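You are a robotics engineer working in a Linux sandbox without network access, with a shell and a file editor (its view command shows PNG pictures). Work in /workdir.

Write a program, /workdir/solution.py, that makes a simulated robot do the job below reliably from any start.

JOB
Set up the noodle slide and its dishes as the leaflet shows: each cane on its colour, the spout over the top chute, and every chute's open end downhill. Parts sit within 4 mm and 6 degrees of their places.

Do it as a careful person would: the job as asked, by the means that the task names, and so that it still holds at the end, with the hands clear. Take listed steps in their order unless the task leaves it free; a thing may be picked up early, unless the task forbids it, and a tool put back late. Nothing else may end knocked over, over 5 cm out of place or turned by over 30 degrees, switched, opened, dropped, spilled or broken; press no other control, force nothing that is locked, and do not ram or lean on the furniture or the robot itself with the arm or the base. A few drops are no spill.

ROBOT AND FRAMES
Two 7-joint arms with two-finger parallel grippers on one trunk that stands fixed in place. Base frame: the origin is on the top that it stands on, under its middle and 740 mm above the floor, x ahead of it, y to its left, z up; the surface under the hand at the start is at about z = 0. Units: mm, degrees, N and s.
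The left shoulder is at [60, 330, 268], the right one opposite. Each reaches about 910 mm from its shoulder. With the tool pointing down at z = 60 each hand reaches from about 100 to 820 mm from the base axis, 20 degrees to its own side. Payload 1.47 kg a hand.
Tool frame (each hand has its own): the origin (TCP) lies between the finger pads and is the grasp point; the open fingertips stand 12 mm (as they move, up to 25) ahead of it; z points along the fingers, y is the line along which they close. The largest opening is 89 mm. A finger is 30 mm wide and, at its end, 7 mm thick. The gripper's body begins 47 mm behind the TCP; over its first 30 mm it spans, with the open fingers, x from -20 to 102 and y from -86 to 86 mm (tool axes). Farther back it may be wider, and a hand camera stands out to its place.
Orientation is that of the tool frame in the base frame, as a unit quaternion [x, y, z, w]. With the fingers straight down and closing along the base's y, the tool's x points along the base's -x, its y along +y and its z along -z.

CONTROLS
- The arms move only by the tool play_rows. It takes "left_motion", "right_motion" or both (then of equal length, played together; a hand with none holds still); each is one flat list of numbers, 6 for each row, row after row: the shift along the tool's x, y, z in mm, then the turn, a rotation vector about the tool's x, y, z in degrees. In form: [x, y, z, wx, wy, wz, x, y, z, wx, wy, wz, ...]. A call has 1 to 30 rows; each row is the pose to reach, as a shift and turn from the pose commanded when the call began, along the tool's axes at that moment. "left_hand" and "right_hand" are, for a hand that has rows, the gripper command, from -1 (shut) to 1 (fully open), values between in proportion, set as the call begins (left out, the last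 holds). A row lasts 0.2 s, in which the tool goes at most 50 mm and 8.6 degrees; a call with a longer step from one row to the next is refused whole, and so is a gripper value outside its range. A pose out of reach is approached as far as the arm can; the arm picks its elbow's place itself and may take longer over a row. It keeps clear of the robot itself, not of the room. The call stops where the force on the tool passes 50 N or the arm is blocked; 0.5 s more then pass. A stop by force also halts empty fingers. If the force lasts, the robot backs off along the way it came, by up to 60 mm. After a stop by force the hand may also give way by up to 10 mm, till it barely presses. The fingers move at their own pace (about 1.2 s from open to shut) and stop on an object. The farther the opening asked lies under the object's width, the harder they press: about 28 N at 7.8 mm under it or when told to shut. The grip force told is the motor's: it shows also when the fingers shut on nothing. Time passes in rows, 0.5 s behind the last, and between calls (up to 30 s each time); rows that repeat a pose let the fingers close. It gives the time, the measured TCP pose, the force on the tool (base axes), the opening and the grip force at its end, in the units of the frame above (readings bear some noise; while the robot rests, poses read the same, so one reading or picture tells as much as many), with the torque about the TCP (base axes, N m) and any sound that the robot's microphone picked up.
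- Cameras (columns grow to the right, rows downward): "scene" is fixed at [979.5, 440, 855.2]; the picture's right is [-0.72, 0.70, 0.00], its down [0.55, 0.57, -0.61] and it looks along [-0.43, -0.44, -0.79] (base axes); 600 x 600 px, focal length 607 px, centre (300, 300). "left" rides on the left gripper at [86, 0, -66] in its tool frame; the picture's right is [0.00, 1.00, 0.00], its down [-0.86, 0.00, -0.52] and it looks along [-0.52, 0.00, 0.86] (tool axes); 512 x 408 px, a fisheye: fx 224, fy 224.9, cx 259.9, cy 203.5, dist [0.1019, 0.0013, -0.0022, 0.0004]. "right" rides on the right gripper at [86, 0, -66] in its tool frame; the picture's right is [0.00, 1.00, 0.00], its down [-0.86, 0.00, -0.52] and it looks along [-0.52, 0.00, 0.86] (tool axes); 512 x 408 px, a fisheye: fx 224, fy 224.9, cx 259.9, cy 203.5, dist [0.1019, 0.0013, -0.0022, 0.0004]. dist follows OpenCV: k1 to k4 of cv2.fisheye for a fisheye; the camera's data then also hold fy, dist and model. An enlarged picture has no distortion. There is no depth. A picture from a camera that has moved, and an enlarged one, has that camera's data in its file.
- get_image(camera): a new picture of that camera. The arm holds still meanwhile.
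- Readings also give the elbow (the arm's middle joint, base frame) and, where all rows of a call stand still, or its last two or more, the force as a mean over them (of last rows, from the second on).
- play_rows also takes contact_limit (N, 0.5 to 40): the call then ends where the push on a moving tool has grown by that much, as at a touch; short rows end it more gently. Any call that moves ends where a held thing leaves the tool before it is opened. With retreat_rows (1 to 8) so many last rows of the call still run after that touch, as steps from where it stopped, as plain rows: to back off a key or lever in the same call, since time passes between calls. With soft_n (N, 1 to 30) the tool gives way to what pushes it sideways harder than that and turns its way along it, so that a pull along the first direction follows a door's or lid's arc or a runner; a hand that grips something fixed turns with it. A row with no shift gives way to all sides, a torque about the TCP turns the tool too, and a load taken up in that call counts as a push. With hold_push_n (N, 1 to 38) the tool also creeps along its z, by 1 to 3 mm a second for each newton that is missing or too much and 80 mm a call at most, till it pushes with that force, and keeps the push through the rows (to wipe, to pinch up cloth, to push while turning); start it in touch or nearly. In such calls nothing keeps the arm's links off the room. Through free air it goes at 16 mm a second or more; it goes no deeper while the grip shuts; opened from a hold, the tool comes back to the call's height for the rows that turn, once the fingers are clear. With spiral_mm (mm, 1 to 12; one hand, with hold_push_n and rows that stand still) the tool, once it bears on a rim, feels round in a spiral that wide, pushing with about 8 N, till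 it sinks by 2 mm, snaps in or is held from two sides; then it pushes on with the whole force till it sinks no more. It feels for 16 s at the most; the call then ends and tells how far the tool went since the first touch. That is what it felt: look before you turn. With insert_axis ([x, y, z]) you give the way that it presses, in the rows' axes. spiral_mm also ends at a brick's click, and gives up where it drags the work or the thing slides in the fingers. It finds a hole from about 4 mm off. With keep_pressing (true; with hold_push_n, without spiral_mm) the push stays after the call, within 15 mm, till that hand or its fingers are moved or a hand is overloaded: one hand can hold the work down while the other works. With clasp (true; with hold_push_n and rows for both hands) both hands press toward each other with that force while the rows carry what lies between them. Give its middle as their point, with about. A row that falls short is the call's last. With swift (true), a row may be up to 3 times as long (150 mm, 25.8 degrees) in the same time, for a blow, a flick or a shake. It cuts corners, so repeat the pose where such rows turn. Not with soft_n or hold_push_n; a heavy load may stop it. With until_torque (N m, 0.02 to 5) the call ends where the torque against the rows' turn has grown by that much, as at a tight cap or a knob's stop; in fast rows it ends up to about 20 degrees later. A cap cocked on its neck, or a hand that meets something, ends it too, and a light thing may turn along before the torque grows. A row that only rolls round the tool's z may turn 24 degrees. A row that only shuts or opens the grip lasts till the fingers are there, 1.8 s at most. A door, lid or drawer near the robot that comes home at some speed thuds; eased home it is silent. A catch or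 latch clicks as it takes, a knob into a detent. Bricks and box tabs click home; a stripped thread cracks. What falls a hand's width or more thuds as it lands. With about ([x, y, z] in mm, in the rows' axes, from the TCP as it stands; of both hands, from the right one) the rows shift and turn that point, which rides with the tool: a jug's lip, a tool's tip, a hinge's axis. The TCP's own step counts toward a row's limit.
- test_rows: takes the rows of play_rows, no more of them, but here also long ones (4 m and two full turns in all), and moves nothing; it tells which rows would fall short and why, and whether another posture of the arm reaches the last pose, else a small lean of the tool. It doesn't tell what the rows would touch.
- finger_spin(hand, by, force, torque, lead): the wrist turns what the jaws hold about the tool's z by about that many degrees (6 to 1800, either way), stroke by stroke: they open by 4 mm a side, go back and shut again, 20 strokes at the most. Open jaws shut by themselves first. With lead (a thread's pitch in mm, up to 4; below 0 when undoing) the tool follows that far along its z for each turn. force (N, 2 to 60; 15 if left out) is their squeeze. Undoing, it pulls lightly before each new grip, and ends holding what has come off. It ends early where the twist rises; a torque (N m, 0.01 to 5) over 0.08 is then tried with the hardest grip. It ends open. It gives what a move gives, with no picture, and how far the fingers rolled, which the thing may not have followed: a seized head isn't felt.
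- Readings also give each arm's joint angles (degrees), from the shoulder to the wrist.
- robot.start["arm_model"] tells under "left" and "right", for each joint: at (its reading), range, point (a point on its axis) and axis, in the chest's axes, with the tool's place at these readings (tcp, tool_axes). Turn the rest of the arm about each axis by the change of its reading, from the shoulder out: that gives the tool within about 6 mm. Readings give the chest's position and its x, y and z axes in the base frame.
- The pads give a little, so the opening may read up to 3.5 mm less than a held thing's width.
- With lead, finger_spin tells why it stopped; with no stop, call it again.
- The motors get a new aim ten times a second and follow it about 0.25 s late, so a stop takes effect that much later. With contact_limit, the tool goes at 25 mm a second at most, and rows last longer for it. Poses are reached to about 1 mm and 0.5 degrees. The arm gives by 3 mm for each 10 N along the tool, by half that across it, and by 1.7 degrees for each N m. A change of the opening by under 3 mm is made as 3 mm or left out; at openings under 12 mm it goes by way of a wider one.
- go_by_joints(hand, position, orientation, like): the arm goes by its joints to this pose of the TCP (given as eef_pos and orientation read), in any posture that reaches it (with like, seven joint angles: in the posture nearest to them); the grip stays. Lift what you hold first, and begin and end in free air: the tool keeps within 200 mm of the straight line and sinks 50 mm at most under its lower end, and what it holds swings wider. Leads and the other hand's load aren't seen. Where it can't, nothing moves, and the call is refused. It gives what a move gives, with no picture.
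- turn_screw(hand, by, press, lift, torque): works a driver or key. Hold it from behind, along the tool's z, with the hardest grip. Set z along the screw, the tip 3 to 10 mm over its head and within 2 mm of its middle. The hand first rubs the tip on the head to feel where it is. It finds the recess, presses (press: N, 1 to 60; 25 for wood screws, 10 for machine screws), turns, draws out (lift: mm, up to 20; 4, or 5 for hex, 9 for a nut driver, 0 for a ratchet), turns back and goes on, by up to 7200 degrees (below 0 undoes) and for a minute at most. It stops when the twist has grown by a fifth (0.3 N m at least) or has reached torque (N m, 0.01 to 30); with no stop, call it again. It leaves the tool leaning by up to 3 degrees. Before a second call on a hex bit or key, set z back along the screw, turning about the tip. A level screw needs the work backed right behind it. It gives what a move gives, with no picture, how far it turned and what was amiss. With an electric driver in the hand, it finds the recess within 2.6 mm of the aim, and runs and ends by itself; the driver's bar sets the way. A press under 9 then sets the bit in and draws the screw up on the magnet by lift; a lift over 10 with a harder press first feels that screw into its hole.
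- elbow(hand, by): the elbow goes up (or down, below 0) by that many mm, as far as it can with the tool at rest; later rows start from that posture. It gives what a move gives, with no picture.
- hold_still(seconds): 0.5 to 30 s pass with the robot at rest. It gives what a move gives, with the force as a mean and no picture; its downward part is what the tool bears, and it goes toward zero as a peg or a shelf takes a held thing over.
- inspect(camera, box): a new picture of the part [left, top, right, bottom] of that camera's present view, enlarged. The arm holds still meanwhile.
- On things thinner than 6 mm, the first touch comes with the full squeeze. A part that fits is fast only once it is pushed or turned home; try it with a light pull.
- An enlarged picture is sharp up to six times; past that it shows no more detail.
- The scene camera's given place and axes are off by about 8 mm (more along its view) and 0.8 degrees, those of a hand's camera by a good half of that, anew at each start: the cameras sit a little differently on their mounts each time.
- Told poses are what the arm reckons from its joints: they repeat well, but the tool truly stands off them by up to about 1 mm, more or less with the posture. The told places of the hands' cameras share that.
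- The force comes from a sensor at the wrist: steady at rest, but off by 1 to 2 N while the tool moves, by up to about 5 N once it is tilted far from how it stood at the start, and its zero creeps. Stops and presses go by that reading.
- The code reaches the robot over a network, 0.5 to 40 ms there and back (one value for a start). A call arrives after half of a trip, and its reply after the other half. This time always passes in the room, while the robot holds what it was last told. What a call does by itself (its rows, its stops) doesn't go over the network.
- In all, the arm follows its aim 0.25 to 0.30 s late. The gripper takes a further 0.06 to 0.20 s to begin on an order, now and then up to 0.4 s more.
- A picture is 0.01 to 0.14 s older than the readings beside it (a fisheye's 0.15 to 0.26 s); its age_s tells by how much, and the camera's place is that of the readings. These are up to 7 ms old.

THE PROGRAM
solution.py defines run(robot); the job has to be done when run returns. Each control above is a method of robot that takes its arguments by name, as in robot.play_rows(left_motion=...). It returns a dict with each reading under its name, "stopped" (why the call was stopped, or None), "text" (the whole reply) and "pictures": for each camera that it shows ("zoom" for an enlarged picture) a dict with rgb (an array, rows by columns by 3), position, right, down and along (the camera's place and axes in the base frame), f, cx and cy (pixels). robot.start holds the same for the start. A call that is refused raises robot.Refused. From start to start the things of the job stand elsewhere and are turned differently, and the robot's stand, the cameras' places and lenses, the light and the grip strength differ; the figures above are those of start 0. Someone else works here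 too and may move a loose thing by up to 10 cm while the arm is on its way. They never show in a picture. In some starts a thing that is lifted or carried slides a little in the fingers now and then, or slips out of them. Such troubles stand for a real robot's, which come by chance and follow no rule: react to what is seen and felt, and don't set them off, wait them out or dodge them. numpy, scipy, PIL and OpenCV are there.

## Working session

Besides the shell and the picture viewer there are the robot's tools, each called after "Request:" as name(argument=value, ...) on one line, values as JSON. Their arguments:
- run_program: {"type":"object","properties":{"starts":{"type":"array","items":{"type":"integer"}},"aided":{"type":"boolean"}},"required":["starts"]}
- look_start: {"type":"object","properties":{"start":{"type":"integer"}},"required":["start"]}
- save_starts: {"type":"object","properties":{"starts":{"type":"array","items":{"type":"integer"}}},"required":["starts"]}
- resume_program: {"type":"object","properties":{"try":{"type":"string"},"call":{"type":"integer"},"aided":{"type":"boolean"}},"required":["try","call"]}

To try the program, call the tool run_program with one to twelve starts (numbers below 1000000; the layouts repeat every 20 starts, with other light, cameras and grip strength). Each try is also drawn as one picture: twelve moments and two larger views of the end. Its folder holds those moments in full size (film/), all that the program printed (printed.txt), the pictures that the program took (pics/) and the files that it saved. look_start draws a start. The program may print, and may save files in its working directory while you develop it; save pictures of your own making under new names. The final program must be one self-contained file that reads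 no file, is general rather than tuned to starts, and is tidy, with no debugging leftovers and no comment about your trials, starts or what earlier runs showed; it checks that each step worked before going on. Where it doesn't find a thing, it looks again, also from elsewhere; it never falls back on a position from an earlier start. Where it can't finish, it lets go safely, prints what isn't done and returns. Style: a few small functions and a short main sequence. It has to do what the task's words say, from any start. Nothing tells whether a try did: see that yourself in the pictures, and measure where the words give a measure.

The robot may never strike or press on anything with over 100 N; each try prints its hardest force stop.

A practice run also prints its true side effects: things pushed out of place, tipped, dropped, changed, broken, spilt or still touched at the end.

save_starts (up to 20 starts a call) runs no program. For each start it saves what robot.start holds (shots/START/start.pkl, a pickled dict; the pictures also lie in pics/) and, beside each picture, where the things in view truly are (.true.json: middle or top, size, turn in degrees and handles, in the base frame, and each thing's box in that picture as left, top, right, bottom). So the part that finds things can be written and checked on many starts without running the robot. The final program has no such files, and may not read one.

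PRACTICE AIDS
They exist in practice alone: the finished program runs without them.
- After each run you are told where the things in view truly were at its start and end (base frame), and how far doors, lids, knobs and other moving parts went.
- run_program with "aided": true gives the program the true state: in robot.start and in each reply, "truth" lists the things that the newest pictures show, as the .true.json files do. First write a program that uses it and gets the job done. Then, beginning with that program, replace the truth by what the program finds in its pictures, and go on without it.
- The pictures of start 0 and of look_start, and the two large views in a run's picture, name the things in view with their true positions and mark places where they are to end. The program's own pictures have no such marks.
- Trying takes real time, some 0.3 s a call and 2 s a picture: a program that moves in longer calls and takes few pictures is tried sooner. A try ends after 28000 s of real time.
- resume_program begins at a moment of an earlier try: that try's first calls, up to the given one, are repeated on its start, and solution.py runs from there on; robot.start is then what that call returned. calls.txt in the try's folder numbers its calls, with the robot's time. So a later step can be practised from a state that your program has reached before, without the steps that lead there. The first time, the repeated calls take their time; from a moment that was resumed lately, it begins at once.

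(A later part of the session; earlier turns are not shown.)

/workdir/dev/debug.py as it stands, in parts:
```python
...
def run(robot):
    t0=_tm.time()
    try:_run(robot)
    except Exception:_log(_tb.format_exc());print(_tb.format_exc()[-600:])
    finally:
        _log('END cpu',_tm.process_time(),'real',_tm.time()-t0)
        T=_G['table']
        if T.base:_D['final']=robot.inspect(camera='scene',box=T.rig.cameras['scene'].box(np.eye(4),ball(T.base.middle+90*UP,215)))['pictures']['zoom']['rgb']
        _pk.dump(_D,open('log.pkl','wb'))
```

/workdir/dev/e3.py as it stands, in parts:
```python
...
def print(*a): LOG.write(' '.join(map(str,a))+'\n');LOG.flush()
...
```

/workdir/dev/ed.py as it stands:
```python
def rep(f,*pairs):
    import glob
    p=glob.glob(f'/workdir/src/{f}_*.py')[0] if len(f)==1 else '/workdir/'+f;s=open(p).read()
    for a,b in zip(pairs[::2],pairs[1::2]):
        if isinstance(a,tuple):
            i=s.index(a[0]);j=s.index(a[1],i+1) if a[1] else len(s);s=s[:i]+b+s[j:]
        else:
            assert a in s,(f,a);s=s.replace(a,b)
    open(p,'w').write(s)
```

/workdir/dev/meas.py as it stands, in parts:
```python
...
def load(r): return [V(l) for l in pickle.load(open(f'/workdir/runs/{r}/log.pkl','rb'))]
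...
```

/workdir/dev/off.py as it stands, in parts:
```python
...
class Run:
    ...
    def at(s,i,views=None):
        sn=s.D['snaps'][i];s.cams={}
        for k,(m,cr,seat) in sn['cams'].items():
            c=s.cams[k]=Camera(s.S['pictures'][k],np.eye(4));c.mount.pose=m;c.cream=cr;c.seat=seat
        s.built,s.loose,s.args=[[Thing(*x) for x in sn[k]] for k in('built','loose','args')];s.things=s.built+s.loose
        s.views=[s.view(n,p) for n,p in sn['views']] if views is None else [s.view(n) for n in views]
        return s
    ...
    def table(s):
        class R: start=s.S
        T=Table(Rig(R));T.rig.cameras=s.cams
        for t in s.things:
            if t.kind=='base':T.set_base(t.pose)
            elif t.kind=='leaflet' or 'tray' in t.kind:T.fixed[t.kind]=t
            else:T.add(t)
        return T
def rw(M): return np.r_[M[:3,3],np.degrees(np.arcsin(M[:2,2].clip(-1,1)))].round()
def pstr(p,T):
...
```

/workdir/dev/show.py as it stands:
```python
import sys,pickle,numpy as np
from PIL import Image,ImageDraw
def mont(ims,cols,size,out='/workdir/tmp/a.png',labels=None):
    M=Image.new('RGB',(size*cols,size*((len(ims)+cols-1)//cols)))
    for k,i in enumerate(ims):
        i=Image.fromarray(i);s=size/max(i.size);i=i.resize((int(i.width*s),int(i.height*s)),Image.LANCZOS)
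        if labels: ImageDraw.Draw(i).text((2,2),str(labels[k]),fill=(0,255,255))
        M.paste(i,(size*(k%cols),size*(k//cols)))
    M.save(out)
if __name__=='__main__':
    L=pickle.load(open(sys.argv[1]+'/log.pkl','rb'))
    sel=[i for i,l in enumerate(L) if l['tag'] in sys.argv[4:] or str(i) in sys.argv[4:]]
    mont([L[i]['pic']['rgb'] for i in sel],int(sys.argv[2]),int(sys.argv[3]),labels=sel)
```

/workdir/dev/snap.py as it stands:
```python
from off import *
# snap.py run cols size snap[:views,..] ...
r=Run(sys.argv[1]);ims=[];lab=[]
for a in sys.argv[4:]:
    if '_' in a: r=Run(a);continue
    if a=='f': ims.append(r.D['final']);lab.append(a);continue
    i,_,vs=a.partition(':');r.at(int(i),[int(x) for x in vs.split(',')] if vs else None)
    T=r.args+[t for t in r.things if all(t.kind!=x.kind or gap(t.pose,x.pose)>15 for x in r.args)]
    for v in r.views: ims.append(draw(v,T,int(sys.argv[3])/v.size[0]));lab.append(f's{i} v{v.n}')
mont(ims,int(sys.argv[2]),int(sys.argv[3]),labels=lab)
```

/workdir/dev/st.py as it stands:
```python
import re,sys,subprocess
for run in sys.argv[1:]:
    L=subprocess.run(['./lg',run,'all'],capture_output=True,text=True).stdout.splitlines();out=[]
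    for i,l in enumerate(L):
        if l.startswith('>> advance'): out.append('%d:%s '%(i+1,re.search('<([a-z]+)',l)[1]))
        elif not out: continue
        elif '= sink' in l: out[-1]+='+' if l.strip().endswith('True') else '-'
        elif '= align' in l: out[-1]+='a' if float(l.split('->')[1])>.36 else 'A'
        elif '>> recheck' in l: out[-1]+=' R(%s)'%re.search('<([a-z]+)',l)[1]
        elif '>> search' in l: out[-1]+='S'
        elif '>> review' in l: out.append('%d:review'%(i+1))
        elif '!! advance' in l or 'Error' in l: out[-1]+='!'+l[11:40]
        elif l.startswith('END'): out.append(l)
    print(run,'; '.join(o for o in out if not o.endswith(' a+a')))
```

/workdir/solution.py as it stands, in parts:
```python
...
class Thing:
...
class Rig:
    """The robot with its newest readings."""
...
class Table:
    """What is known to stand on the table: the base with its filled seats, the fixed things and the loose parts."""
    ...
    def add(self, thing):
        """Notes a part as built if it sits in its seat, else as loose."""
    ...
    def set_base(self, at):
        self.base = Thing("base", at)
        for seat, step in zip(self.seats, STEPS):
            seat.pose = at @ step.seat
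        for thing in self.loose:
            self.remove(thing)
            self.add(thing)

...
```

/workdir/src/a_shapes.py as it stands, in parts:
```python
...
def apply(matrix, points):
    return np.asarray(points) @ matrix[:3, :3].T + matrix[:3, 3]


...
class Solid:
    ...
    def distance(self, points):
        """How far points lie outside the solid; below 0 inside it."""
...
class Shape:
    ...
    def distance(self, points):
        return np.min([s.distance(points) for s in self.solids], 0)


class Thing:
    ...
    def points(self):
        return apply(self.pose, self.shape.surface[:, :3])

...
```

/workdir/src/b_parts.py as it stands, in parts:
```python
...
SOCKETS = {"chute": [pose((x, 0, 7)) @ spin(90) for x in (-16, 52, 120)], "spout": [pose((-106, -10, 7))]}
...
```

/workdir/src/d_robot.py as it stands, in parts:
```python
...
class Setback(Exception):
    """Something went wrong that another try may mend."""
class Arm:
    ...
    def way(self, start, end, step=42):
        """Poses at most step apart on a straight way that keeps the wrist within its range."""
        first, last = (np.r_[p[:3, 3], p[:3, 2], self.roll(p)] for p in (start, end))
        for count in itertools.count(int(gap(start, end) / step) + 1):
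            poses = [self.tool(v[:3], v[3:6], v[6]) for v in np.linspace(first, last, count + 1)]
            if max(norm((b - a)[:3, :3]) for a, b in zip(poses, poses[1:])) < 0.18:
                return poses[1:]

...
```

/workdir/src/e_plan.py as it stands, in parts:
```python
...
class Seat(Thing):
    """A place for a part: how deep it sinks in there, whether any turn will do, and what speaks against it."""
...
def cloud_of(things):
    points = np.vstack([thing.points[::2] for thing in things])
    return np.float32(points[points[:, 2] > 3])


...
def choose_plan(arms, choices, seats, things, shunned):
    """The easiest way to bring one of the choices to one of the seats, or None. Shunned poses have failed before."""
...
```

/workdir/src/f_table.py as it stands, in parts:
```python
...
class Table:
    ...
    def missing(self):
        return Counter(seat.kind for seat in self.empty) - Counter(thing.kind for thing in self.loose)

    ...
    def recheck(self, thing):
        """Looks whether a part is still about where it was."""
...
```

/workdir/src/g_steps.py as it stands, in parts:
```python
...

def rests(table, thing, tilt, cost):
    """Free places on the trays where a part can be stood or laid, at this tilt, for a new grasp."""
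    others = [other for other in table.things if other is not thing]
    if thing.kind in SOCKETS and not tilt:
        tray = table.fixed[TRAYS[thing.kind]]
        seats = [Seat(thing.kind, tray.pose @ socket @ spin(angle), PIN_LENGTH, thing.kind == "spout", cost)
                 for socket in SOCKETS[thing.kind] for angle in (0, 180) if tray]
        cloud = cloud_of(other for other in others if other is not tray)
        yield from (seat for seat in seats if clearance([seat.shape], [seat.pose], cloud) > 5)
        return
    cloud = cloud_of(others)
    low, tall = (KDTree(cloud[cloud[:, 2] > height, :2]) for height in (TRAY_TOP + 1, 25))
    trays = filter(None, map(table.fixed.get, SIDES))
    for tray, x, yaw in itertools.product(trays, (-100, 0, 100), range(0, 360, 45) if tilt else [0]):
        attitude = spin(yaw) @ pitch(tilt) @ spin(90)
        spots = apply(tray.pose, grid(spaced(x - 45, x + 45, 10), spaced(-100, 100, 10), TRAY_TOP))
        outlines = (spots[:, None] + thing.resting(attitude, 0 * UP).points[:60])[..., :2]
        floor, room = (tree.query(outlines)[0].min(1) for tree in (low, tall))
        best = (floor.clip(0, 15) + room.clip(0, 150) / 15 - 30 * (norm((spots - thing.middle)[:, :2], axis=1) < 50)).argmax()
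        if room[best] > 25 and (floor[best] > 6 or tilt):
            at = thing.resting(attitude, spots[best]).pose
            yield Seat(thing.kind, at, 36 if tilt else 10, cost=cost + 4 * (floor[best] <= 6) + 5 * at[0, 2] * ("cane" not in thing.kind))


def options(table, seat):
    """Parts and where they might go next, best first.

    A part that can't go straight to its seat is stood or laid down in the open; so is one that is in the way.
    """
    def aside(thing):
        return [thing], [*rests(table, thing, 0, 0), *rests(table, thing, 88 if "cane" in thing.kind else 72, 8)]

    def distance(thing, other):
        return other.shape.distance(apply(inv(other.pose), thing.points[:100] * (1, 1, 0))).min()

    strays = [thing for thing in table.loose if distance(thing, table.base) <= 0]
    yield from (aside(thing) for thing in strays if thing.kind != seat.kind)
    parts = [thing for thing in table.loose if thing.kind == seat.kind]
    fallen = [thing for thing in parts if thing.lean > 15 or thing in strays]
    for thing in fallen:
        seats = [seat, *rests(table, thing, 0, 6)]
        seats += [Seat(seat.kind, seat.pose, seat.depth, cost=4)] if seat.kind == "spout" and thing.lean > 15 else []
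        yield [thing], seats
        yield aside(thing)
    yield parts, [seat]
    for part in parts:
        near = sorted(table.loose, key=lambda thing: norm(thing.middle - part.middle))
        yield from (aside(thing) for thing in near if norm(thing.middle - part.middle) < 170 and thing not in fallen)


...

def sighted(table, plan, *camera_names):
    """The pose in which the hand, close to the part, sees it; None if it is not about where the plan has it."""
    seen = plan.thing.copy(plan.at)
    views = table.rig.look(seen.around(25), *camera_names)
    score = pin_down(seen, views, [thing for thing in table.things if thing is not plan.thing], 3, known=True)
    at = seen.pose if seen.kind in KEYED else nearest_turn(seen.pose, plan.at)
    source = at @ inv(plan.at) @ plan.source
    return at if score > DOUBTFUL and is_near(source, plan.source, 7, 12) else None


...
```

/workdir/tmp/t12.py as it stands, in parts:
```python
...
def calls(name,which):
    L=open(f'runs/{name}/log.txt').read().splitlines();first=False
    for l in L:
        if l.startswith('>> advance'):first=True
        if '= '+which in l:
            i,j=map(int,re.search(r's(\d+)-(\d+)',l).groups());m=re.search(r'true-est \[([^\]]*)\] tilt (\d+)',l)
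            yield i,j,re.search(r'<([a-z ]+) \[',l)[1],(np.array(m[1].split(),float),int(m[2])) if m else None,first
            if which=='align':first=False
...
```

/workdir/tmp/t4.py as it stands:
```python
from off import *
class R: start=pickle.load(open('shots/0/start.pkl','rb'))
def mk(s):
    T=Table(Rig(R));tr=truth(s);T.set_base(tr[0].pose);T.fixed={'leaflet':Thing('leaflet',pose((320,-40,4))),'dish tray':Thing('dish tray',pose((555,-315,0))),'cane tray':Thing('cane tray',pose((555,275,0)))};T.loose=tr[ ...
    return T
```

```bash
cd /workdir && ./py - <<'E'
from ed import rep
rep('g',' + 5 * at[0, 2] * ("cane" not in thing.kind))',')',
('def options(','def sighted('),'''def plans(table, seat, shunned):
    """Moves that help to fill the seat, best first, with None for those that can't be made.

    A part that can't go straight to its seat is stood or laid down in the open; so is one that is in the way.
    """
    def move(choices, seats, things=table.things):
        return choose_plan(table.rig.arms.values(), choices, seats, things, shunned)

    def aside(thing):
        upright, others = list(rests(table, thing, 0)), [other for other in table.things if other is not thing]
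        yield move([thing], upright)
        upright += [seat] if thing.kind == seat.kind else []
        laid = list(rests(table, thing, 72 if thing.kind in ("lid", "basket") else 88))
        untried = sorted(laid, key=lambda rest: rest.cost + norm(rest.middle - thing.middle) / 100)
        yield from (move([thing], [rest]) for rest in untried if move([rest], upright, others))
        yield move([thing], laid)

    def is_on_base(thing):
        return table.base.shape.distance(apply(inv(table.base.pose), thing.points[:100] * (1, 1, 0))).min() <= 0

    parts = [thing for thing in table.loose if thing.kind == seat.kind]
    fallen = [thing for thing in parts if thing.lean > 15 or is_on_base(thing)]
    for thing in table.loose:
        yield from aside(thing) if is_on_base(thing) and thing not in parts else ()
    for thing in fallen:
        any_turn = [Seat(seat.kind, seat.pose, seat.depth, cost=4)] if seat.kind == "spout" and thing.lean > 15 else []
        yield move([thing], [seat, *any_turn, *rests(table, thing, 0, 6)])
        yield from aside(thing)
    yield move(parts, [seat])
    for part in parts:
        for thing in sorted(table.loose, key=lambda thing: norm(thing.middle - part.middle)):
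            yield from aside(thing) if norm(thing.middle - part.middle) < 170 and thing not in fallen else ()


def plan_move(table, seat, shunned):
    plan = next(filter(None, plans(table, seat, shunned)), None)
    if not plan:
        for thing in table.loose:
            if thing.kind == seat.kind:
                table.recheck(thing)
        raise Setback("it is not to be found" if table.missing[seat.kind] else "no hand can take it")
    return plan


''','def rests(table, thing, tilt, cost):','def rests(table, thing, tilt, cost=0):',
'''        cloud = cloud_of(other for other in others if other is not tray)
''','''        cloud = cloud_of(other for other in table.things if other is not tray and (other is not thing or thing.lean < 15))
''','''    others = [other for other in table.things if other is not thing]
    if thing.kind in SOCKETS''','''    if thing.kind in SOCKETS''','''    cloud = cloud_of(others)
''','''    cloud = cloud_of(other for other in table.things if other is not thing)
''')
rep('dev/off.py','def rw(M)','Table.recheck=lambda *a:None\ndef rw(M)')
E
(./py tmp/t6.py 1 12 14 > tmp/o1 &  ./py tmp/t6.py 3 12 14 > tmp/o2; wait; cat tmp/o1 tmp/o2| cut -c1-150)
```

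```text
9 14 chute [542. 178.  42.] lean 90 z 22.0
   5s chute left w9/31 c3.5 [551 198 63 -22 -47.] r155 -> [465 -52 194 35 1.] r145 seat c0 lean 0 e3.4 c0.0 e3.3 c0.0
5 14 chute [496. 163.  27.] lean 75 z 10.0
   1s chute left w9/31 c5.4 [506 179 55 -22 -32.] r164 -> [511 -8 197 -34 -11.] r314 seat c0 lean 0 e1.9 c0.0 e2.4 c0.0
19 14 chute [523. 155.  39.] lean 75 z 22.0
   0s chute left w9/31 c3.5 [515 142 64 22 32.] r186 -> [560 275 57 -35 0.] r96 seat c6 lean 0 e1.9 c0.0 e1.4 c0.0
   0s chute right w40/62 c3.8 [539 266 64 0 30.] r131 -> [ 661 -147 201 1 30.] r103 seat c0 lean 0 e1.5 c0.0 e1.0 c0.0
14 14 chute [435.  10.  17.] lean 75 z 0.0
   FAIL no hand can take it 53s
17 14 chute [536. 255.  36.] lean 75 z 19.0
   0s chute left w9/31 c5.4 [519 251 64 40 6.] r139 -> [514 -1 197 -34 -11.] r132 seat c0 lean 0 e1.9 c0.0 e1.7 c0.0
2 14 chute [392.  84.  31.] lean 90 z 10.336771011352539
   FAIL no hand can take it 89s
6 14 chute [512. 246.  39.] lean 75 z 22.0
   0s chute left w9/31 c5.4 [525 234 67 -31 23.] r234 -> [584 278 60 34 -10.] r264 seat c6 lean 0 e1.9 c1.4 e1.5 c0.0
   1s chute left w40/62 c3.8 [607 275 62 0 -0.] r276 -> [478 -4 199 0 0.] r129 seat c0 lean 0 e0.0 c0.0 e0.1 c0.0
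2 14 chute [482. 219.  42.] lean 90 z 22.0
   5s chute left w24/34 c2.9 [456 298 61 2 -10.] r101 -> [511 199 45 1 10.] r295 seat c0 lean 88 e0.1 c0.0 e0.2 c2.5
   1s chute left w9/19 c4.0 [516 281 47 -53 0.] r96 -> [438 8 194 35 -2.] r136 seat c0 lean 0 e3.3 c0.7 e2.8 c0.0
5 14 chute [489. 158.  27.] lean 75 z 10.0
   FAIL no hand can take it 72s
17 14 chute [537. 182.  27.] lean 75 z 10.0
   FAIL no hand can take it 65s
9 14 chute [514. 228.  51.] lean 180 z 22.0
   7s chute left w20/30 c6.5 [546 259 81 10 -28.] r284 -> [508 359 44 -39 -39.] r40 seat c0 lean 88 e1.0 c0.0 e5.3 c2.0
   1s chute right w9/31 c5.4 [501 291 49 26 43.] r90 -> [508 -53 197 -35 9.] r125 seat c0 lean 0 e4.7 c3.3 e1.5 c0.0
1 14 chute [506. 136.  27.] lean 75 z 10.0
   1s chute left w9/19 c4.0 [505 152 52 1 -40.] r181 -> [497 -21 194 35 2.] r141 seat c0 lean 0 e1.8 c0.0 e2.4 c0.0
16 14 chute [543. 169.  39.] lean 180 z 10.0
   13s chute left w20/30 c6.5 [587 180 69 -5 -30.] r265 -> [508 359 44 -39 -39.] r40 seat c0 lean 88 e1.0 c0.0 e5.3 c2.0
   1s chute right w9/31 c5.4 [501 291 49 26 43.] r90 -> [493 -12 197 -34 10.] r131 seat c0 lean 0 e4.7 c3.3 e1.5 c0.0
5 14 chute [503. 173.  30.] lean 90 z 10.0
   10s chute left w20/30 c4.2 [459 174 47 0 -0.] r317 -> [508 268 42 1 1.] r54 seat c0 lean 88 e0.9 c7.7 e0.0 c1.1
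   1s chute left w9/19 c4.0 [509 325 47 -34 -34.] r131 -> [468 -13 194 35 1.] r142 seat c0 lean 0 e3.1 c1.6 e2.7 c0.0
5 14 chute [489. 142.  33.] lean 75 z 16.0
   1s chute left w9/31 c5.4 [490 160 61 -4 -41.] r186 -> [511 -8 197 -34 -11.] r314 seat c0 lean 0 e1.9 c0.0 e2.4 c0.0
18 14 chute [511. 120.  27.] lean 75 z 10.0
   FAIL no hand can take it 96s
15 14 chute [542. 235.  39.] lean 90 z 19.0
   1s chute left w9/19 c14.0 [568 244 61 -39 -46.] r117 -> [518 290 59 17 -60.] r36 seat c0 lean 0 e9.6 c2.8 e5.9 c0.0
   1s chute left w40/62 c3.8 [539 272 56 -0 10.] r281 -> [632 -19 193 1 -10.] r126 seat c0 lean 0 e0.1 c0.0 e0.1 c0.0
8 14 chute [562. 318.  27.] lean 75 z 10.0
   0s chute left w9/19 c4.0 [577 318 52 -40 -1.] r93 -> [609 -26 194 35 4.] r139 seat c0 lean 0 e2.2 c0.2 e1.6 c0.0
0 14 chute [500. 104.  33.] lean 75 z 16.0
   0s chute left w9/31 c3.5 [496 119 58 11 -38.] r199 -> [551 18 194 4 35.] r205 seat c0 lean 0 e1.8 c0.0 e1.8 c0.0
6 14 chute [492. 150.  39.] lean 180 z 10.0
   7s chute left w20/42 c3.5 [531 168 67 4 -60.] r81 -> [502 262 39 22 22.] r74 seat c0 lean 88 e4.0 c0.0 e1.1 c5.6
   1s chute left w9/19 c4.0 [509 325 47 -34 -34.] r131 -> [457 -4 194 35 0.] r140 seat c0 lean 0 e3.1 c1.6 e2.7 c0.0
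2 14 chute [558. 245.  36.] lean 75 z 19.0
   0s chute left w9/31 c3.5 [571 238 61 -33 20.] r250 -> [438 8 194 35 -2.] r316 seat c0 lean 0 e2.0 c0.0 e3.6 c0.0
7 14 chute [531. 109.  20.] lean 90 z 0.0
   11s chute left w20/30 c4.2 [490 125 37 0 -0.] r301 -> [502 352 42 -1 -1.] r221 seat c0 lean 88 e0.2 c1.6 e0.0 c2.8
   1s chute right w9/31 c3.5 [501 295 47 34 34.] r295 -> [476 -67 194 35 3.] r124 seat c0 lean 0 e5.6 c4.4 e1.6 c0.0
12 14 chute [525. 191.  51.] lean 180 z 22.0
   6s chute left w20/30 c4.8 [566 180 80 -25 -39.] r64 -> [508 359 39 -28 -28.] r216 seat c0 lean 88 e2.8 c0.0 e2.0 c4.7
   1s chute right w9/31 c3.5 [501 295 47 34 34.] r295 -> [457 -15 194 35 2.] r134 seat c0 lean 0 e5.6 c4.4 e2.4 c0.0
3 14 chute [569. 151.  39.] lean 180 z 10.0
   8s chute left w20/30 c6.5 [606 176 69 5 -30.] r282 -> [508 359 44 -39 -39.] r40 seat c0 lean 88 e1.0 c0.0 e5.3 c2.0
   1s chute right w9/31 c5.4 [501 291 49 26 43.] r90 -> [512 -15 197 -36 6.] r124 seat c0 lean 0 e4.7 c3.3 e1.9 c0.0
```

```bash
cd /workdir && cat > dev/mkresume.py <<'E'
# mkresume.py RUN SNAP -> solution.py that starts from the knowledge at that snap
from off import *
import base64,os
r=Run(sys.argv[1]);sn=r.D['snaps'][int(sys.argv[2])];s=int(sys.argv[1].split('start')[1])
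S=r.D.get('start') or pickle.load(open(f'/workdir/shots/{s}/start.pkl','rb'))
S={k:v for k,v in S.items() if k not in('truth','text')};S['pictures']={k:{**p,'rgb':p['rgb'][:,:,:0]} for k,p in S['pictures'].items()}
open('/workdir/tmp/resume.py','w').write('''

import base64 as _b64
_S,_SN=_pk.loads(_b64.b64decode(%r))
_ri=Rig.__init__
def _rinit(self,robot):
    class R: start={**_S,**robot.start,'pictures':_S['pictures']}
    _ri(self,R);self.robot=robot
    for k,(m,cr,seat) in _SN['cams'].items():
        c=self.cameras[k];c.mount.pose=m;c.cream=cr;c.seat=seat
Rig.__init__=_rinit
def _survey(T):
    _G['table']=T;_G['stack']=[]
    for k,p in _SN['built']+_SN['loose']:
        t=Thing(k,p)
        if k=='base':T.set_base(p)
        elif k=='leaflet' or 'tray' in k:T.fixed[k]=t
        else:T.add(t)
    T.hints=%s
Table.survey=_survey
'''%(base64.b64encode(pickle.dumps((S,sn))),'[np.array([%s,0.])]'%sys.argv[3] if len(sys.argv)>3 else '[]'))
os.system('/workdir/build tmp/resume.py');print('call',sn['call'])
E
sed -i "s/^        _pk.dump(_D/        _D['start']={**T.rig.state,'pictures':{k:{**c.picture,'rgb':c.picture['rgb'][:,:,:0]} for k,c in T.rig.cameras.items()}};_pk.dump(_D/" dev/debug.py; ./py dev/mkresume.py 014_start11 318; sed -n '829,832p' runs/014_start11/calls.txt | cut -c1-150
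```

```text
1736 solution.py
call 830
829 1416.6 s inspect
830 1416.6 s inspect
831 1418.9 s inspect
832 1419.4 s inspect
```

```bash
cd /workdir && ./py - <<'E'
from ed import rep
rep('dev/mkresume.py',('r=Run(sys','open(\'/workdir/tmp/resume'),'''ALL={}
for a in sys.argv[1:]:
    name,i,*hint=a.split(':');r=Run(name);sn=r.D['snaps'][int(i)];s=int(name.split('start')[1].split('_')[0])
    S=r.D.get('start') or pickle.load(open(f'/workdir/shots/{s}/start.pkl','rb'))
    S={k:v for k,v in S.items() if k not in('truth','text')};S['pictures']={k:{**p,'rgb':p['rgb'][:,:,:0]} for k,p in S['pictures'].items()}
    t=[float(l.split()[1]) for l in open(f'/workdir/runs/{name}/calls.txt') if l.split()[0]==str(sn['call'])][0]
    ALL[t]=S,sn,[np.array([*map(float,h.split(',')),0]) for h in hint];print(name,'call',sn['call'],t)
''','''_S,_SN=_pk.loads(_b64.b64decode(%r))''','''_ALL=_pk.loads(_b64.b64decode(%r))''','''    class R: start''','''    global _S,_SN,_H
    _S,_SN,_H=_ALL[min(_ALL,key=lambda t:abs(t-robot.start['t']))]
    class R: start''','T.hints=%s','T.hints=_H',("'''%(base64",None),"""'''%base64.b64encode(pickle.dumps(ALL)))
os.system('/workdir/build tmp/resume.py')
""")
E
./py dev/mkresume.py 014_start11:318 014_start8:150 014_start9:247:554,115 014_start13:79
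```

```text
1738 solution.py
014_start11 call 830 1416.6
014_start8 call 476 829.2
014_start9 call 612 1018.7
014_start13 call 234 407.9
```

Request:
resume_program(try="014_start11", call=830, aided=true)

```text
start 11: the program ran to its end; ended at 2171 s after 466 calls; force stops 0; side effects: none; picture: runs/016_start11/film.png
truly, at the start (base frame, mm): noodle slide base middle [614.0, -20.0, 18.0], turned 86.0 degrees; basin middle [650.0, -255.0, 23.0], turned 90.0 degrees; draining basket middle [642.0, -407.0, 28.0], turned -79.0 degrees; dipping cup middle [525.0, -217.0, 29.0], turned 173.0 degrees; dipping cup middle [545.0, -315.0, 29.0], turned 90.0 degrees; ginger pot middle [541.0, -370.0, 22.0], turned -89.0 degrees; pot lid middle [450.0, -395.0, 20.0], turned 90.0 degrees; yellow banded cane middle [379.0, 252.0, 25.0], turned -62.0 degrees; yellow banded cane middle [475.0, 215.0, 31.0], turned 90.0 degrees; bamboo chute middle [675.0, 275.0, 36.0], turned 90.0 degrees; blue banded cane middle [421.0, 189.0, 54.0], turned 158.0 degrees; blue banded cane middle [470.0, 334.0, 54.0], turned 98.0 degrees; bamboo chute middle [607.0, 275.0, 36.0], turned 90.0 degrees; red banded cane middle [430.0, 335.0, 76.0], turned 90.0 degrees; red banded cane middle [475.0, 375.0, 76.0], turned 90.0 degrees; bamboo chute middle [539.0, 275.0, 36.0], turned 90.0 degrees
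truly, at the end (base frame, mm): noodle slide base middle [617.0, -16.0, 18.0], turned 84.0 degrees; basin middle [670.0, -100.0, 33.0], turned 141.0 degrees; draining basket middle [669.0, -99.0, 42.0], turned 8.0 degrees; dipping cup middle [593.0, -42.0, 39.0], turned -42.0 degrees; dipping cup middle [620.0, 25.0, 39.0], turned -155.0 degrees; ginger pot middle [581.0, -111.0, 32.0], turned 53.0 degrees; pot lid middle [581.0, -111.0, 55.0], turned 31.0 degrees; yellow banded cane middle [693.0, -26.0, 41.0], turned 116.0 degrees; yellow banded cane middle [701.0, 54.0, 41.0], turned -45.0 degrees; bamboo chute middle [612.0, 87.0, 128.0], turned -5.0 degrees; blue banded cane middle [572.0, 90.0, 64.0], turned 27.0 degrees; blue banded cane middle [652.0, 83.0, 64.0], turned 140.0 degrees; bamboo chute middle [538.0, 1.0, 173.0], turned 84.0 degrees; red banded cane middle [542.0, 42.0, 86.0], turned -98.0 degrees; red banded cane middle [534.0, -38.0, 86.0], turned 76.0 degrees; bamboo chute middle [697.0, 14.0, 83.0], turned -96.0 degrees
chute: it does not go into its seat
The noodle slide is set up.
```

Request:
resume_program(try="014_start9", call=612, aided=true)

```text
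start 9: the program ran to its end; ended at 2042 s after 498 calls; force stops 0; side effects: none; picture: runs/017_start9/film.png
truly, at the start (base frame, mm): noodle slide base middle [566.0, -59.0, 18.0], turned 92.0 degrees; basin middle [656.0, -300.0, 23.0], turned -14.0 degrees; draining basket middle [646.0, -443.0, 28.0], turned -106.0 degrees; dipping cup middle [524.0, -306.0, 29.0], turned -86.0 degrees; dipping cup middle [533.0, -371.0, 29.0], turned 85.0 degrees; ginger pot middle [552.0, -446.0, 22.0], turned -50.0 degrees; pot lid middle [431.0, -442.0, 20.0], turned 85.0 degrees; yellow banded cane middle [331.0, 236.0, 25.0], turned -138.0 degrees; yellow banded cane middle [488.0, 136.0, 31.0], turned -175.0 degrees; bamboo chute middle [670.0, 238.0, 36.0], turned 93.0 degrees; blue banded cane middle [407.0, 240.0, 54.0], turned 141.0 degrees; blue banded cane middle [479.0, 230.0, 54.0], turned 119.0 degrees; bamboo chute middle [602.0, 235.0, 36.0], turned 93.0 degrees; red banded cane middle [423.0, 287.0, 76.0], turned 93.0 degrees; red banded cane middle [466.0, 329.0, 76.0], turned 93.0 degrees; bamboo chute middle [534.0, 232.0, 36.0], turned 93.0 degrees
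truly, at the end (base frame, mm): noodle slide base middle [566.0, -59.0, 18.0], turned 92.0 degrees; basin middle [630.0, -134.0, 33.0], turned -173.0 degrees; draining basket middle [629.0, -135.0, 42.0], turned 143.0 degrees; dipping cup middle [547.0, -87.0, 39.0], turned 134.0 degrees; dipping cup middle [565.0, -16.0, 39.0], turned 142.0 degrees; ginger pot middle [542.0, -157.0, 32.0], turned 50.0 degrees; pot lid middle [542.0, -157.0, 55.0], turned 32.0 degrees; yellow banded cane middle [643.0, -58.0, 41.0], turned -20.0 degrees; yellow banded cane middle [641.0, 22.0, 41.0], turned 32.0 degrees; bamboo chute middle [642.0, -18.0, 83.0], turned -89.0 degrees; blue banded cane middle [588.0, 44.0, 64.0], turned -3.0 degrees; blue banded cane middle [508.0, 42.0, 64.0], turned -26.0 degrees; bamboo chute middle [548.0, 43.0, 128.0], turned 2.0 degrees; red banded cane middle [485.0, -11.0, 86.0], turned -4.0 degrees; red banded cane middle [487.0, -91.0, 86.0], turned -43.0 degrees; bamboo chute middle [486.0, -51.0, 173.0], turned 92.0 degrees
blue cane: the fingers did not get hold of it
chute: it was not where it had been seen
The noodle slide is set up.
```

Request:
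resume_program(try="014_start8", call=476, aided=true)

```text
start 8: the program ran to its end; ended at 1681 s after 413 calls; force stops 0; side effects: none; picture: runs/018_start8/film.png
truly, at the start (base frame, mm): noodle slide base middle [549.0, -22.0, 18.0], turned -83.0 degrees; basin middle [658.0, -266.0, 23.0], turned 87.0 degrees; draining basket middle [652.0, -385.0, 28.0], turned 87.0 degrees; dipping cup middle [568.0, -231.0, 29.0], turned 154.0 degrees; dipping cup middle [550.0, -320.0, 29.0], turned 87.0 degrees; ginger pot middle [531.0, -422.0, 22.0], turned 144.0 degrees; pot lid middle [451.0, -396.0, 20.0], turned 87.0 degrees; yellow banded cane middle [436.0, 197.0, 31.0], turned 88.0 degrees; yellow banded cane middle [475.0, 215.0, 31.0], turned 90.0 degrees; bamboo chute middle [675.0, 275.0, 36.0], turned 90.0 degrees; blue banded cane middle [277.0, 297.0, 48.0], turned 47.0 degrees; blue banded cane middle [475.0, 295.0, 54.0], turned 90.0 degrees; bamboo chute middle [607.0, 275.0, 36.0], turned 90.0 degrees; red banded cane middle [430.0, 335.0, 76.0], turned 90.0 degrees; red banded cane middle [475.0, 375.0, 76.0], turned 90.0 degrees; bamboo chute middle [539.0, 275.0, 36.0], turned 90.0 degrees
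truly, at the end (base frame, mm): noodle slide base middle [549.0, -22.0, 18.0], turned -83.0 degrees; basin middle [479.0, 47.0, 33.0], turned 92.0 degrees; draining basket middle [478.0, 47.0, 42.0], turned 174.0 degrees; dipping cup middle [565.0, 8.0, 39.0], turned 135.0 degrees; dipping cup middle [554.0, -64.0, 39.0], turned 22.0 degrees; ginger pot middle [564.0, 79.0, 32.0], turned -86.0 degrees; pot lid middle [564.0, 79.0, 55.0], turned 88.0 degrees; yellow banded cane middle [482.0, -109.0, 41.0], turned -84.0 degrees; yellow banded cane middle [472.0, -29.0, 41.0], turned 27.0 degrees; bamboo chute middle [478.0, -69.0, 83.0], turned 97.0 degrees; blue banded cane middle [537.0, -126.0, 64.0], turned -3.0 degrees; blue banded cane middle [616.0, -116.0, 64.0], turned -43.0 degrees; bamboo chute middle [630.0, -21.0, 173.0], turned -83.0 degrees; red banded cane middle [635.0, -61.0, 86.0], turned -104.0 degrees; red banded cane middle [624.0, 18.0, 86.0], turned 42.0 degrees; bamboo chute middle [576.0, -121.0, 128.0], turned -173.0 degrees
The noodle slide is set up.
```

```bash
cd /workdir; ./py dev/st.py 016_start11 017_start9 018_start8; ./lq 016_start11 1 260 | cut -c1-170 | uniq -c -w 12 | head -70
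```

```text
016_start11 19:chute a+a R(chute); 62:chute aaa-------aa-------aa------- R(chute)!it does not go into its seat R(chute); 216:chute aa-------a-------a-----+a R(chute); 422:spout a+a R(spout); 464:spout aa+a; 496:review; END real 1203.24
017_start9 57:chute aa+a R(chute) R(blue)S; 134:blue  R(chute)!the fingers did not get hold ; 161:blue aa+a R(chute); 203:blue a+a R(blue); 269:chute  R(chute)!it was not where it had been S; 320:chute a+a R(chute); 418:white a--+a; 483:review; END real 1940.79
018_start8 21:lid aa+A R(lid)S; 399:review; END real 1291.17
      1  + <basin [669.2 -101.4 16 -0 -0 85.7] > BUILT [0 0 0 -0 -0 -0]
      1  + <basket [669.2 -101.4 19 -0 -0 85.7] > BUILT [0 -0 0 -0 -0 -0]
      1  + <cup [592.1 -46.5 16 -0 -0 85.7] > BUILT [0 0 0 -0 -0 -0]
      1  + <cup [617.2 21.8 16 -0 -0 85.7] > BUILT [0 0 0 -0 -0 -0]
      1  + <pot [579.9 -115.8 16 -0 -0 85.7] > BUILT [0 0 0 -0 -0 -0]
      1  + <lid [579.9 -115.8 41 -0 -0 85.7] > BUILT [0 0 0 -0 -0 -0]
      2  + <yellow cane [696.7 52 16 -0 -0 85.7] > BUILT [0 -0 0 -0 -0 -0]
      1  + <chute [693.7 12.1 54 -0 -0 -94.3] > BUILT [-0 0 0 0 -0 -0]
      2  + <blue cane [566.8 85.7 16 -0 -0 85.7] > BUILT [0 0 0 -0 -0 -0]
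      1  + <chute [606.7 82.7 99 -0 -0 -4.3] > BUILT [0 0 0 0 -0 -0]
      2  + <red cane [532.1 -44.1 16 -0 -0 85.7] > BUILT [-0 0 0 -0 -0 -0]
      1  + <white cane [440.1 -230.3 8.3 0.2 0.1 -89] > loose
      1  + <spout [368.2 -311.1 20.8 8.3 56.7 -8.1] > loose
      1  + <chute [608 293.5 16 56 -3.5 86.5] > loose
      1  = base s0 v0 moved [0.07, 0.04, -0.08] 0.86 0.41 0.88 0.91 0.81 0.46 0.84 0.64 0.64 0.83 0.80 0.81 0.75 0.76 0.72
      1 >> advance s1 call 3 <chute 
      1  PLAN left <chute [608 293.5 16 56 -3.5 86.5] te[0.7 1.8 -12.4]> w 24/34 seatc 0 src [643.5 209.4 42.6 11.2 9.5 92.4] roll 289 dst [559.3 380.7 44.7 -1.3 -9.9 -85.7] roll
      2  = pin_down s4-5 <chute [608.3 294.4 10.8 55.1 -4 86.2] te[0.9 1.2 -10.9]> v3,v4 3 -> 0.73
      1  = align s8-9 <chute [604.1 299.1 74.8 -57.2 -0.1 -89.9] te[-0.2 0.4 -2.3]> v6,v7 3 -> 0.72
      1  = sink True
      1  = align s12-13 <chute [605.9 300.2 13.4 -55.1 -0.5 -89.1] te[1 0.5 -13.6]> v8,v9 -> 0.75
      1 >> recheck s14 call 26 <chute [603.9 299.4 25.6 -57.3 -0 -89.9] te[4.1 1.1 -14.4]>
      1  = pin_down s16-17 <chute [605.7 299.6 13.7 -55.2 -0.4 -89.3] te[1.3 1 -13.6]> v10,v11,v12,v13,v14 -> 0.70
      1  + <chute [605.7 299.6 13.7 -55.2 -0.4 -89.3] te[1.3 1 -13.6]> loose
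      1  = base s19 v15 moved [0.01, -0.03, 0.01] 0.86 0.40 0.87 0.91 0.81 0.50 0.85 0.64 0.64 0.83 0.80 0.81 0.75 0.77 0.72
      1 >> advance s20 call 48 <chute 
      1  PLAN left <chute [605.7 299.6 13.7 -55.2 -0.4 -89.3] te[1.3 1 -13.6]> w 9/19 seatc 0 src [560.2 296.3 49.8 35.9 9.8 97.1] roll 296 dst [512.7 1 197.4 31.5 -12.4 -100.1] 
      2  = pin_down s23-24 <chute [605.7 300.2 12.3 -55.1 -0.4 -89.3] te[1.2 0.5 -13.1]> v18,v19 3 -> 0.71
      1  = align s27-28 <chute [545.4 -9.6 172.4 -12.6 1.7 84.1] te[0 2.2 -4.4]> v21,v22 3 -> 0.82
      1  = align s29-30 <chute [540.2 0.2 168.1 -0.9 -0.1 86] te[-0.7 1.4 1.1]> v23,v24 6 -> 0.82
      1  = align s31-32 <chute [537.4 -2.3 168.5 -0.6 -0.3 85.8] te[-0 1 0.8]> v25,v26 9 -> 0.82
      7  = sink False
      1  = align s47-48 <chute [534 -0.3 161 1 -9.7 92.4] te[1.5 6.8 -7.7]> v27,v28 3 -> 0.68
      1  = align s49-50 <chute [535.5 -1.4 168.7 -0.2 -0.7 84.8] te[0.6 3.3 0.9]> v29,v30 6 -> 0.78
      7  = sink False
      1  = align s65-66 <chute [535.3 1.7 168.7 1.2 -6.2 87.6] te[1.1 2 -5.1]> v31,v32 3 -> 0.76
      1  = align s67-68 <chute [535.7 -2.9 167.6 0.2 -0.8 85.3] te[0.3 1.8 0.9]> v33,v34 6 -> 0.79
      7  = sink False
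      1 >> put_back s83 call 148 PLAN left <chute [605.7 299.6 13.7 -55.2 -0.4 -89.3] te[45.3 -225 85.4]> w 9/19 seatc 0 src [560.2 296.3 49.8 35.9 9.8 97.1] roll 296 dst [512.7 
      1 >> recheck s84 call 153 <chute [606.4 299.1 20.8 -55.3 -0.4 -87.3] te[44.7 -224.4 89.2]>
      1  = pin_down s86-87 <chute [603.8 297.2 15.2 -55 -4.1 -85.5] te[1.1 0.3 -15.9]> v35,v36,v37,v38,v39 -> 0.67
      1  + <chute [603.8 297.2 15.2 -55 -4.1 -85.5] te[1.1 0.3 -15.9]> loose
      1 !! advance it does not go into its seat
      1  = base s89 v40 moved [3.53, -2.36, -1.27] 0.79 0.39 0.88 0.88 0.82 0.44 0.84 0.62 0.60 0.83 0.81 0.75 0.27 0.75 0.37
      1 >> recheck s90 call 177 <chute [611.7 86.3 99 0 -0 -5.6] te[0.8 -8.4 -0]>
      1  = pin_down s92-93 <chute [612.2 77 102.5 -0.3 -0.5 6.4] te[0.5 1.4 -3.3]> v43,v44,v45 -> 0.71
      1  + <chute [612.2 77 102.5 -0.3 -0.5 6.4] te[0.5 1.4 -3.3]> loose
      1 >> advance s95 call 185 <chute 
      1  PLAN left <chute [603.8 297.2 15.2 -55 -4.1 -85.5] te[1.1 0.3 -15.9]> w 9/19 seatc 6 src [558.5 294.3 51.9 36.1 2.1 94.5] roll 286 dst [584 274.6 60.7 32.9 0.1 -89.9] ro
      2  = pin_down s98-99 <chute [603.7 297.8 12.1 -54.9 -4.1 -85.4] te[1.1 -0.3 -12.9]> v46,v47 3 -> 0.70
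      2  = align s102-103 <chute [616.4 274.1 35.6 -10.9 -1.4 88.8] te[-0.9 1.2 -3.8]> v49,v50 3 -> 0.81
      6  = sink False
```

```bash
cd /workdir && ./lq 016_start11 62 100 1 | cut -c1-150; ./lq 016_start11 216 245 1 | cut -c1-150;  ./py dev/snap.py 016_start11 4 400 32 48 105 f
```

```text
>> advance s20 call 48 <chute 
 PLAN left <chute [605.7 299.6 13.7 -55.2 -0.4 -89.3] te[1.3 1 -13.6]> w 9/19 seatc 0 src [560.2 296.3 49.8 35.9 9.8 97.1] roll 296 dst [512.7 1 197.4
 49 1500.00 l 1 left_hand [330 520.3 359.9 0.2 -0 -94.8] F [-0.1 0.4 -0.9] w 19.2 
 54 1510.20 l 7 [530 288.7 85.9 35.8 9.8 96.9] F [-0.7 -0.7 0.8] w 19.2 
 = pin_down s23-24 <chute [605.7 300.2 12.3 -55.1 -0.4 -89.3] te[1.2 0.5 -13.1]> v18,v19 3 -> 0.71
 57 1512.10 l 2 [530.7 289.9 86 35.7 9.6 96.9] F [-0.6 -0.6 0.8] w 19.2 
 58 1514.80 l 11 cl [560.2 296.9 48.4 35.3 9.3 96.9] F [-0.9 -0.5 0.9] w 19.2 
 = pin_down s25-26 <chute [605.7 301.2 12.4 -55.2 -0.3 -89.4] te[1.2 -0.6 -12.7]> v20 3 -> 0.69
 60 1516.50 l 1 left_hand [562.8 297.2 50 35.7 9.3 96.7] F [2.7 -0.1 2.2] w 7.0 
 61 1518.20 l 6 [560.6 296.9 72.5 35.2 9.4 97] F [-0.8 -0.6 0.3] w 7.0 
 62 1527.90 l 30 [503.9 9.3 228.8 31.8 -11.4 -94.3] F [-5.7 -1.2 2.9] w 6.1 
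 63 1528.80 l 2 [511.5 -1 235.1 31.7 -12.8 -100.7] F [-7.9 -2.9 4.4] w 6.1 
 64 1530.50 l 6 cl [511.6 -0.9 223.5 31.5 -12.4 -100.2] F [-10.1 -4 6.7] w 6.1 
 = align s27-28 <chute [545.4 -9.6 172.4 -12.6 1.7 84.1] te[0 2.2 -4.4]> v21,v22 3 -> 0.82
 67 1534.50 l 3 [516.8 5.6 226.4 21.1 -10.2 -96.6] F [-3.7 -1.1 6.5] w 6.1 
 = align s29-30 <chute [540.2 0.2 168.1 -0.9 -0.1 86] te[-0.7 1.4 1.1]> v23,v24 6 -> 0.82
 70 1538.20 l 2 [515 2.8 226.6 20.4 -10.2 -96.8] F [-0.8 0.2 6.5] w 6.1 
 = align s31-32 <chute [537.4 -2.3 168.5 -0.6 -0.3 85.8] te[-0 1 0.8]> v25,v26 9 -> 0.82
 73 1541.90 l 2 [514.1 1 222.9 20.8 -10.5 -96.8] F [-0.1 -0.7 10.6] w 6.4 
 74 1544.00 l 20 cl [514.4 -1.5 221.4 21.1 -10.7 -97.1] F [-1.4 0 2.8] w 6.1 stopped in row 8 touch
 75 1545.00 l 2 [514 0.7 221.5 20.3 -10.8 -97.1] F [-1 -0.8 5.4] w 6.1 
 = sink False
 76 1545.90 l 2 [514.5 0.7 220.9 20.1 -10.5 -96.8] F [-1.3 -0.9 9] w 6.1 
 77 1547.60 l 19 cl [515.2 -0.7 221.2 20.9 -10.5 -96.8] F [-1.8 0.1 2.7] w 6.1 stopped in row 6 touch
 78 1548.50 l 2 [515 0.4 221.3 20.1 -10.7 -97.1] F [-1.7 -0.7 5.8] w 6.1 
 = sink False
 79 1549.50 l 2 [513.4 2.4 220.8 20.3 -10.5 -96.9] F [-1.1 -1.4 8.4] w 6.1 
 80 1551.20 l 18 cl [513.5 3.2 221.5 20.2 -10.8 -97] F [-1.4 -0.6 2.6] w 6.1 stopped in row 6 touch
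 81 1552.10 l 2 [513.1 3.5 221.3 19.5 -10.5 -96.8] F [-0.6 -0.7 5.9] w 6.1 
 = sink False
 82 1553.10 l 2 [513.4 0.1 221 19.9 -10.5 -97] F [-0.7 1.1 9.2] w 6.4 
 83 1554.70 l 19 cl [513.3 -0.5 221.4 19.8 -10.4 -96.9] F [-0.4 0.6 2.5] w 6.1 stopped in row 6 touch
 84 1555.70 l 2 [511.8 0.1 221.1 19.5 -10.5 -97] F [0.1 -0.1 4.8] w 6.1 
 = sink False
 85 1556.60 l 2 [513.9 0.9 220.7 19.8 -10.4 -97] F [-2.9 -0.6 8.1] w 6.1 
>> advance s95 call 185 <chute 
 PLAN left <chute [603.8 297.2 15.2 -55 -4.1 -85.5] te[1.1 0.3 -15.9]> w 9/19 seatc 6 src [558.5 294.3 51.9 36.1 2.1 94.5] roll 286 dst [584 274.6 60.
 186 1709.60 l 1 left_hand [647.5 143.5 346.6 2.8 -17.4 -12.7] F [-0.3 0.8 -0.6] w 19.2 
 190 1716.80 l 7 [528.4 292.7 88.9 36.2 2.3 94.7] F [-0.7 -0.1 1.2] w 19.2 
 = pin_down s98-99 <chute [603.7 297.8 12.1 -54.9 -4.1 -85.4] te[1.1 -0.3 -12.9]> v46,v47 3 -> 0.70
 193 1719.00 l 2 [528.5 292.9 86.3 35.9 2 94.7] F [-0.8 -0.3 1.3] w 19.2 
 194 1721.80 l 11 cl [558.2 294.8 49 35.9 2 94.7] F [-0.8 -0.2 1.2] w 19.2 
 = pin_down s100-101 <chute [604.5 298 11.4 -55.1 -3.6 -85.8] te[0.4 -0.7 -10.9]> v48 3 -> 0.62
 196 1723.50 l 1 left_hand [561.1 294.6 51.2 36.5 2.1 94.4] F [2.8 0 2.7] w 6.7 
 197 1725.20 l 6 [558.6 295.2 72.6 35.9 2.1 94.6] F [-1 -0.4 0.5] w 6.4 
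 198 1734.00 l 30 [584.1 274.5 131.8 32.8 0.1 -90.1] F [-0.9 -0.4 0.4] w 6.4 
 199 1735.30 l 4 [584.6 274.9 97.5 32.8 0.1 -90] F [-0.8 -0.2 0.5] w 6.4 
 200 1737.10 l 6 cl [584.2 274.7 84.8 33.1 -0.2 -90] F [-0.6 -0.2 0.6] w 6.4 
 = align s102-103 <chute [616.4 274.1 35.6 -10.9 -1.4 88.8] te[-0.9 1.2 -3.8]> v49,v50 3 -> 0.81
 203 1740.80 l 3 [584.4 276 85.5 23.5 -0.7 -88.3] F [-0.4 0.1 -0.1] w 6.4 
 = align s104-105 <chute [606.4 275.3 30.8 -0.1 -0.3 90.1] te[-1.3 0.4 0.4]> v51,v52 6 -> 0.82
 206 1743.30 l 2 [584.6 276 77.9 23.5 -0.7 -88.3] F [-0.6 -0.2 0.2] w 6.4 
 207 1745.40 l 17 cl [585 275.5 72.5 23.7 -0.7 -88.2] F [-0.5 -0.2 0.8] w 6.4 stopped in row 8 touch
 208 1746.50 l 3 [584.9 275.8 77.2 23.1 -0.8 -88.2] F [-0.4 0 0] w 6.4 
 = sink False
 209 1747.50 l 2 [586.3 275.9 78.1 23 -0.8 -88.2] F [-0.5 0 0.1] w 6.4 
 210 1749.50 l 17 cl [586.6 275.7 72.6 23.2 -1 -88.2] F [-0.8 0.1 1.2] w 6.4 stopped in row 7 touch
 211 1750.60 l 3 [586.4 275.7 77.6 23.2 -0.7 -88.1] F [-0.4 -0.2 0] w 6.4 
 = sink False
 212 1751.60 l 2 [584 276.1 78.2 23.2 -0.8 -88.2] F [-0.5 0.2 0.1] w 6.4 
 213 1753.60 l 17 cl [583.9 276.1 72.5 23.3 -1.1 -88.3] F [-1 0 1.2] w 6.4 stopped in row 7 touch
 214 1754.70 l 3 [584.5 277.1 77.4 23.2 -0.9 -88.1] F [-0.3 -0.1 0] w 6.4 
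```

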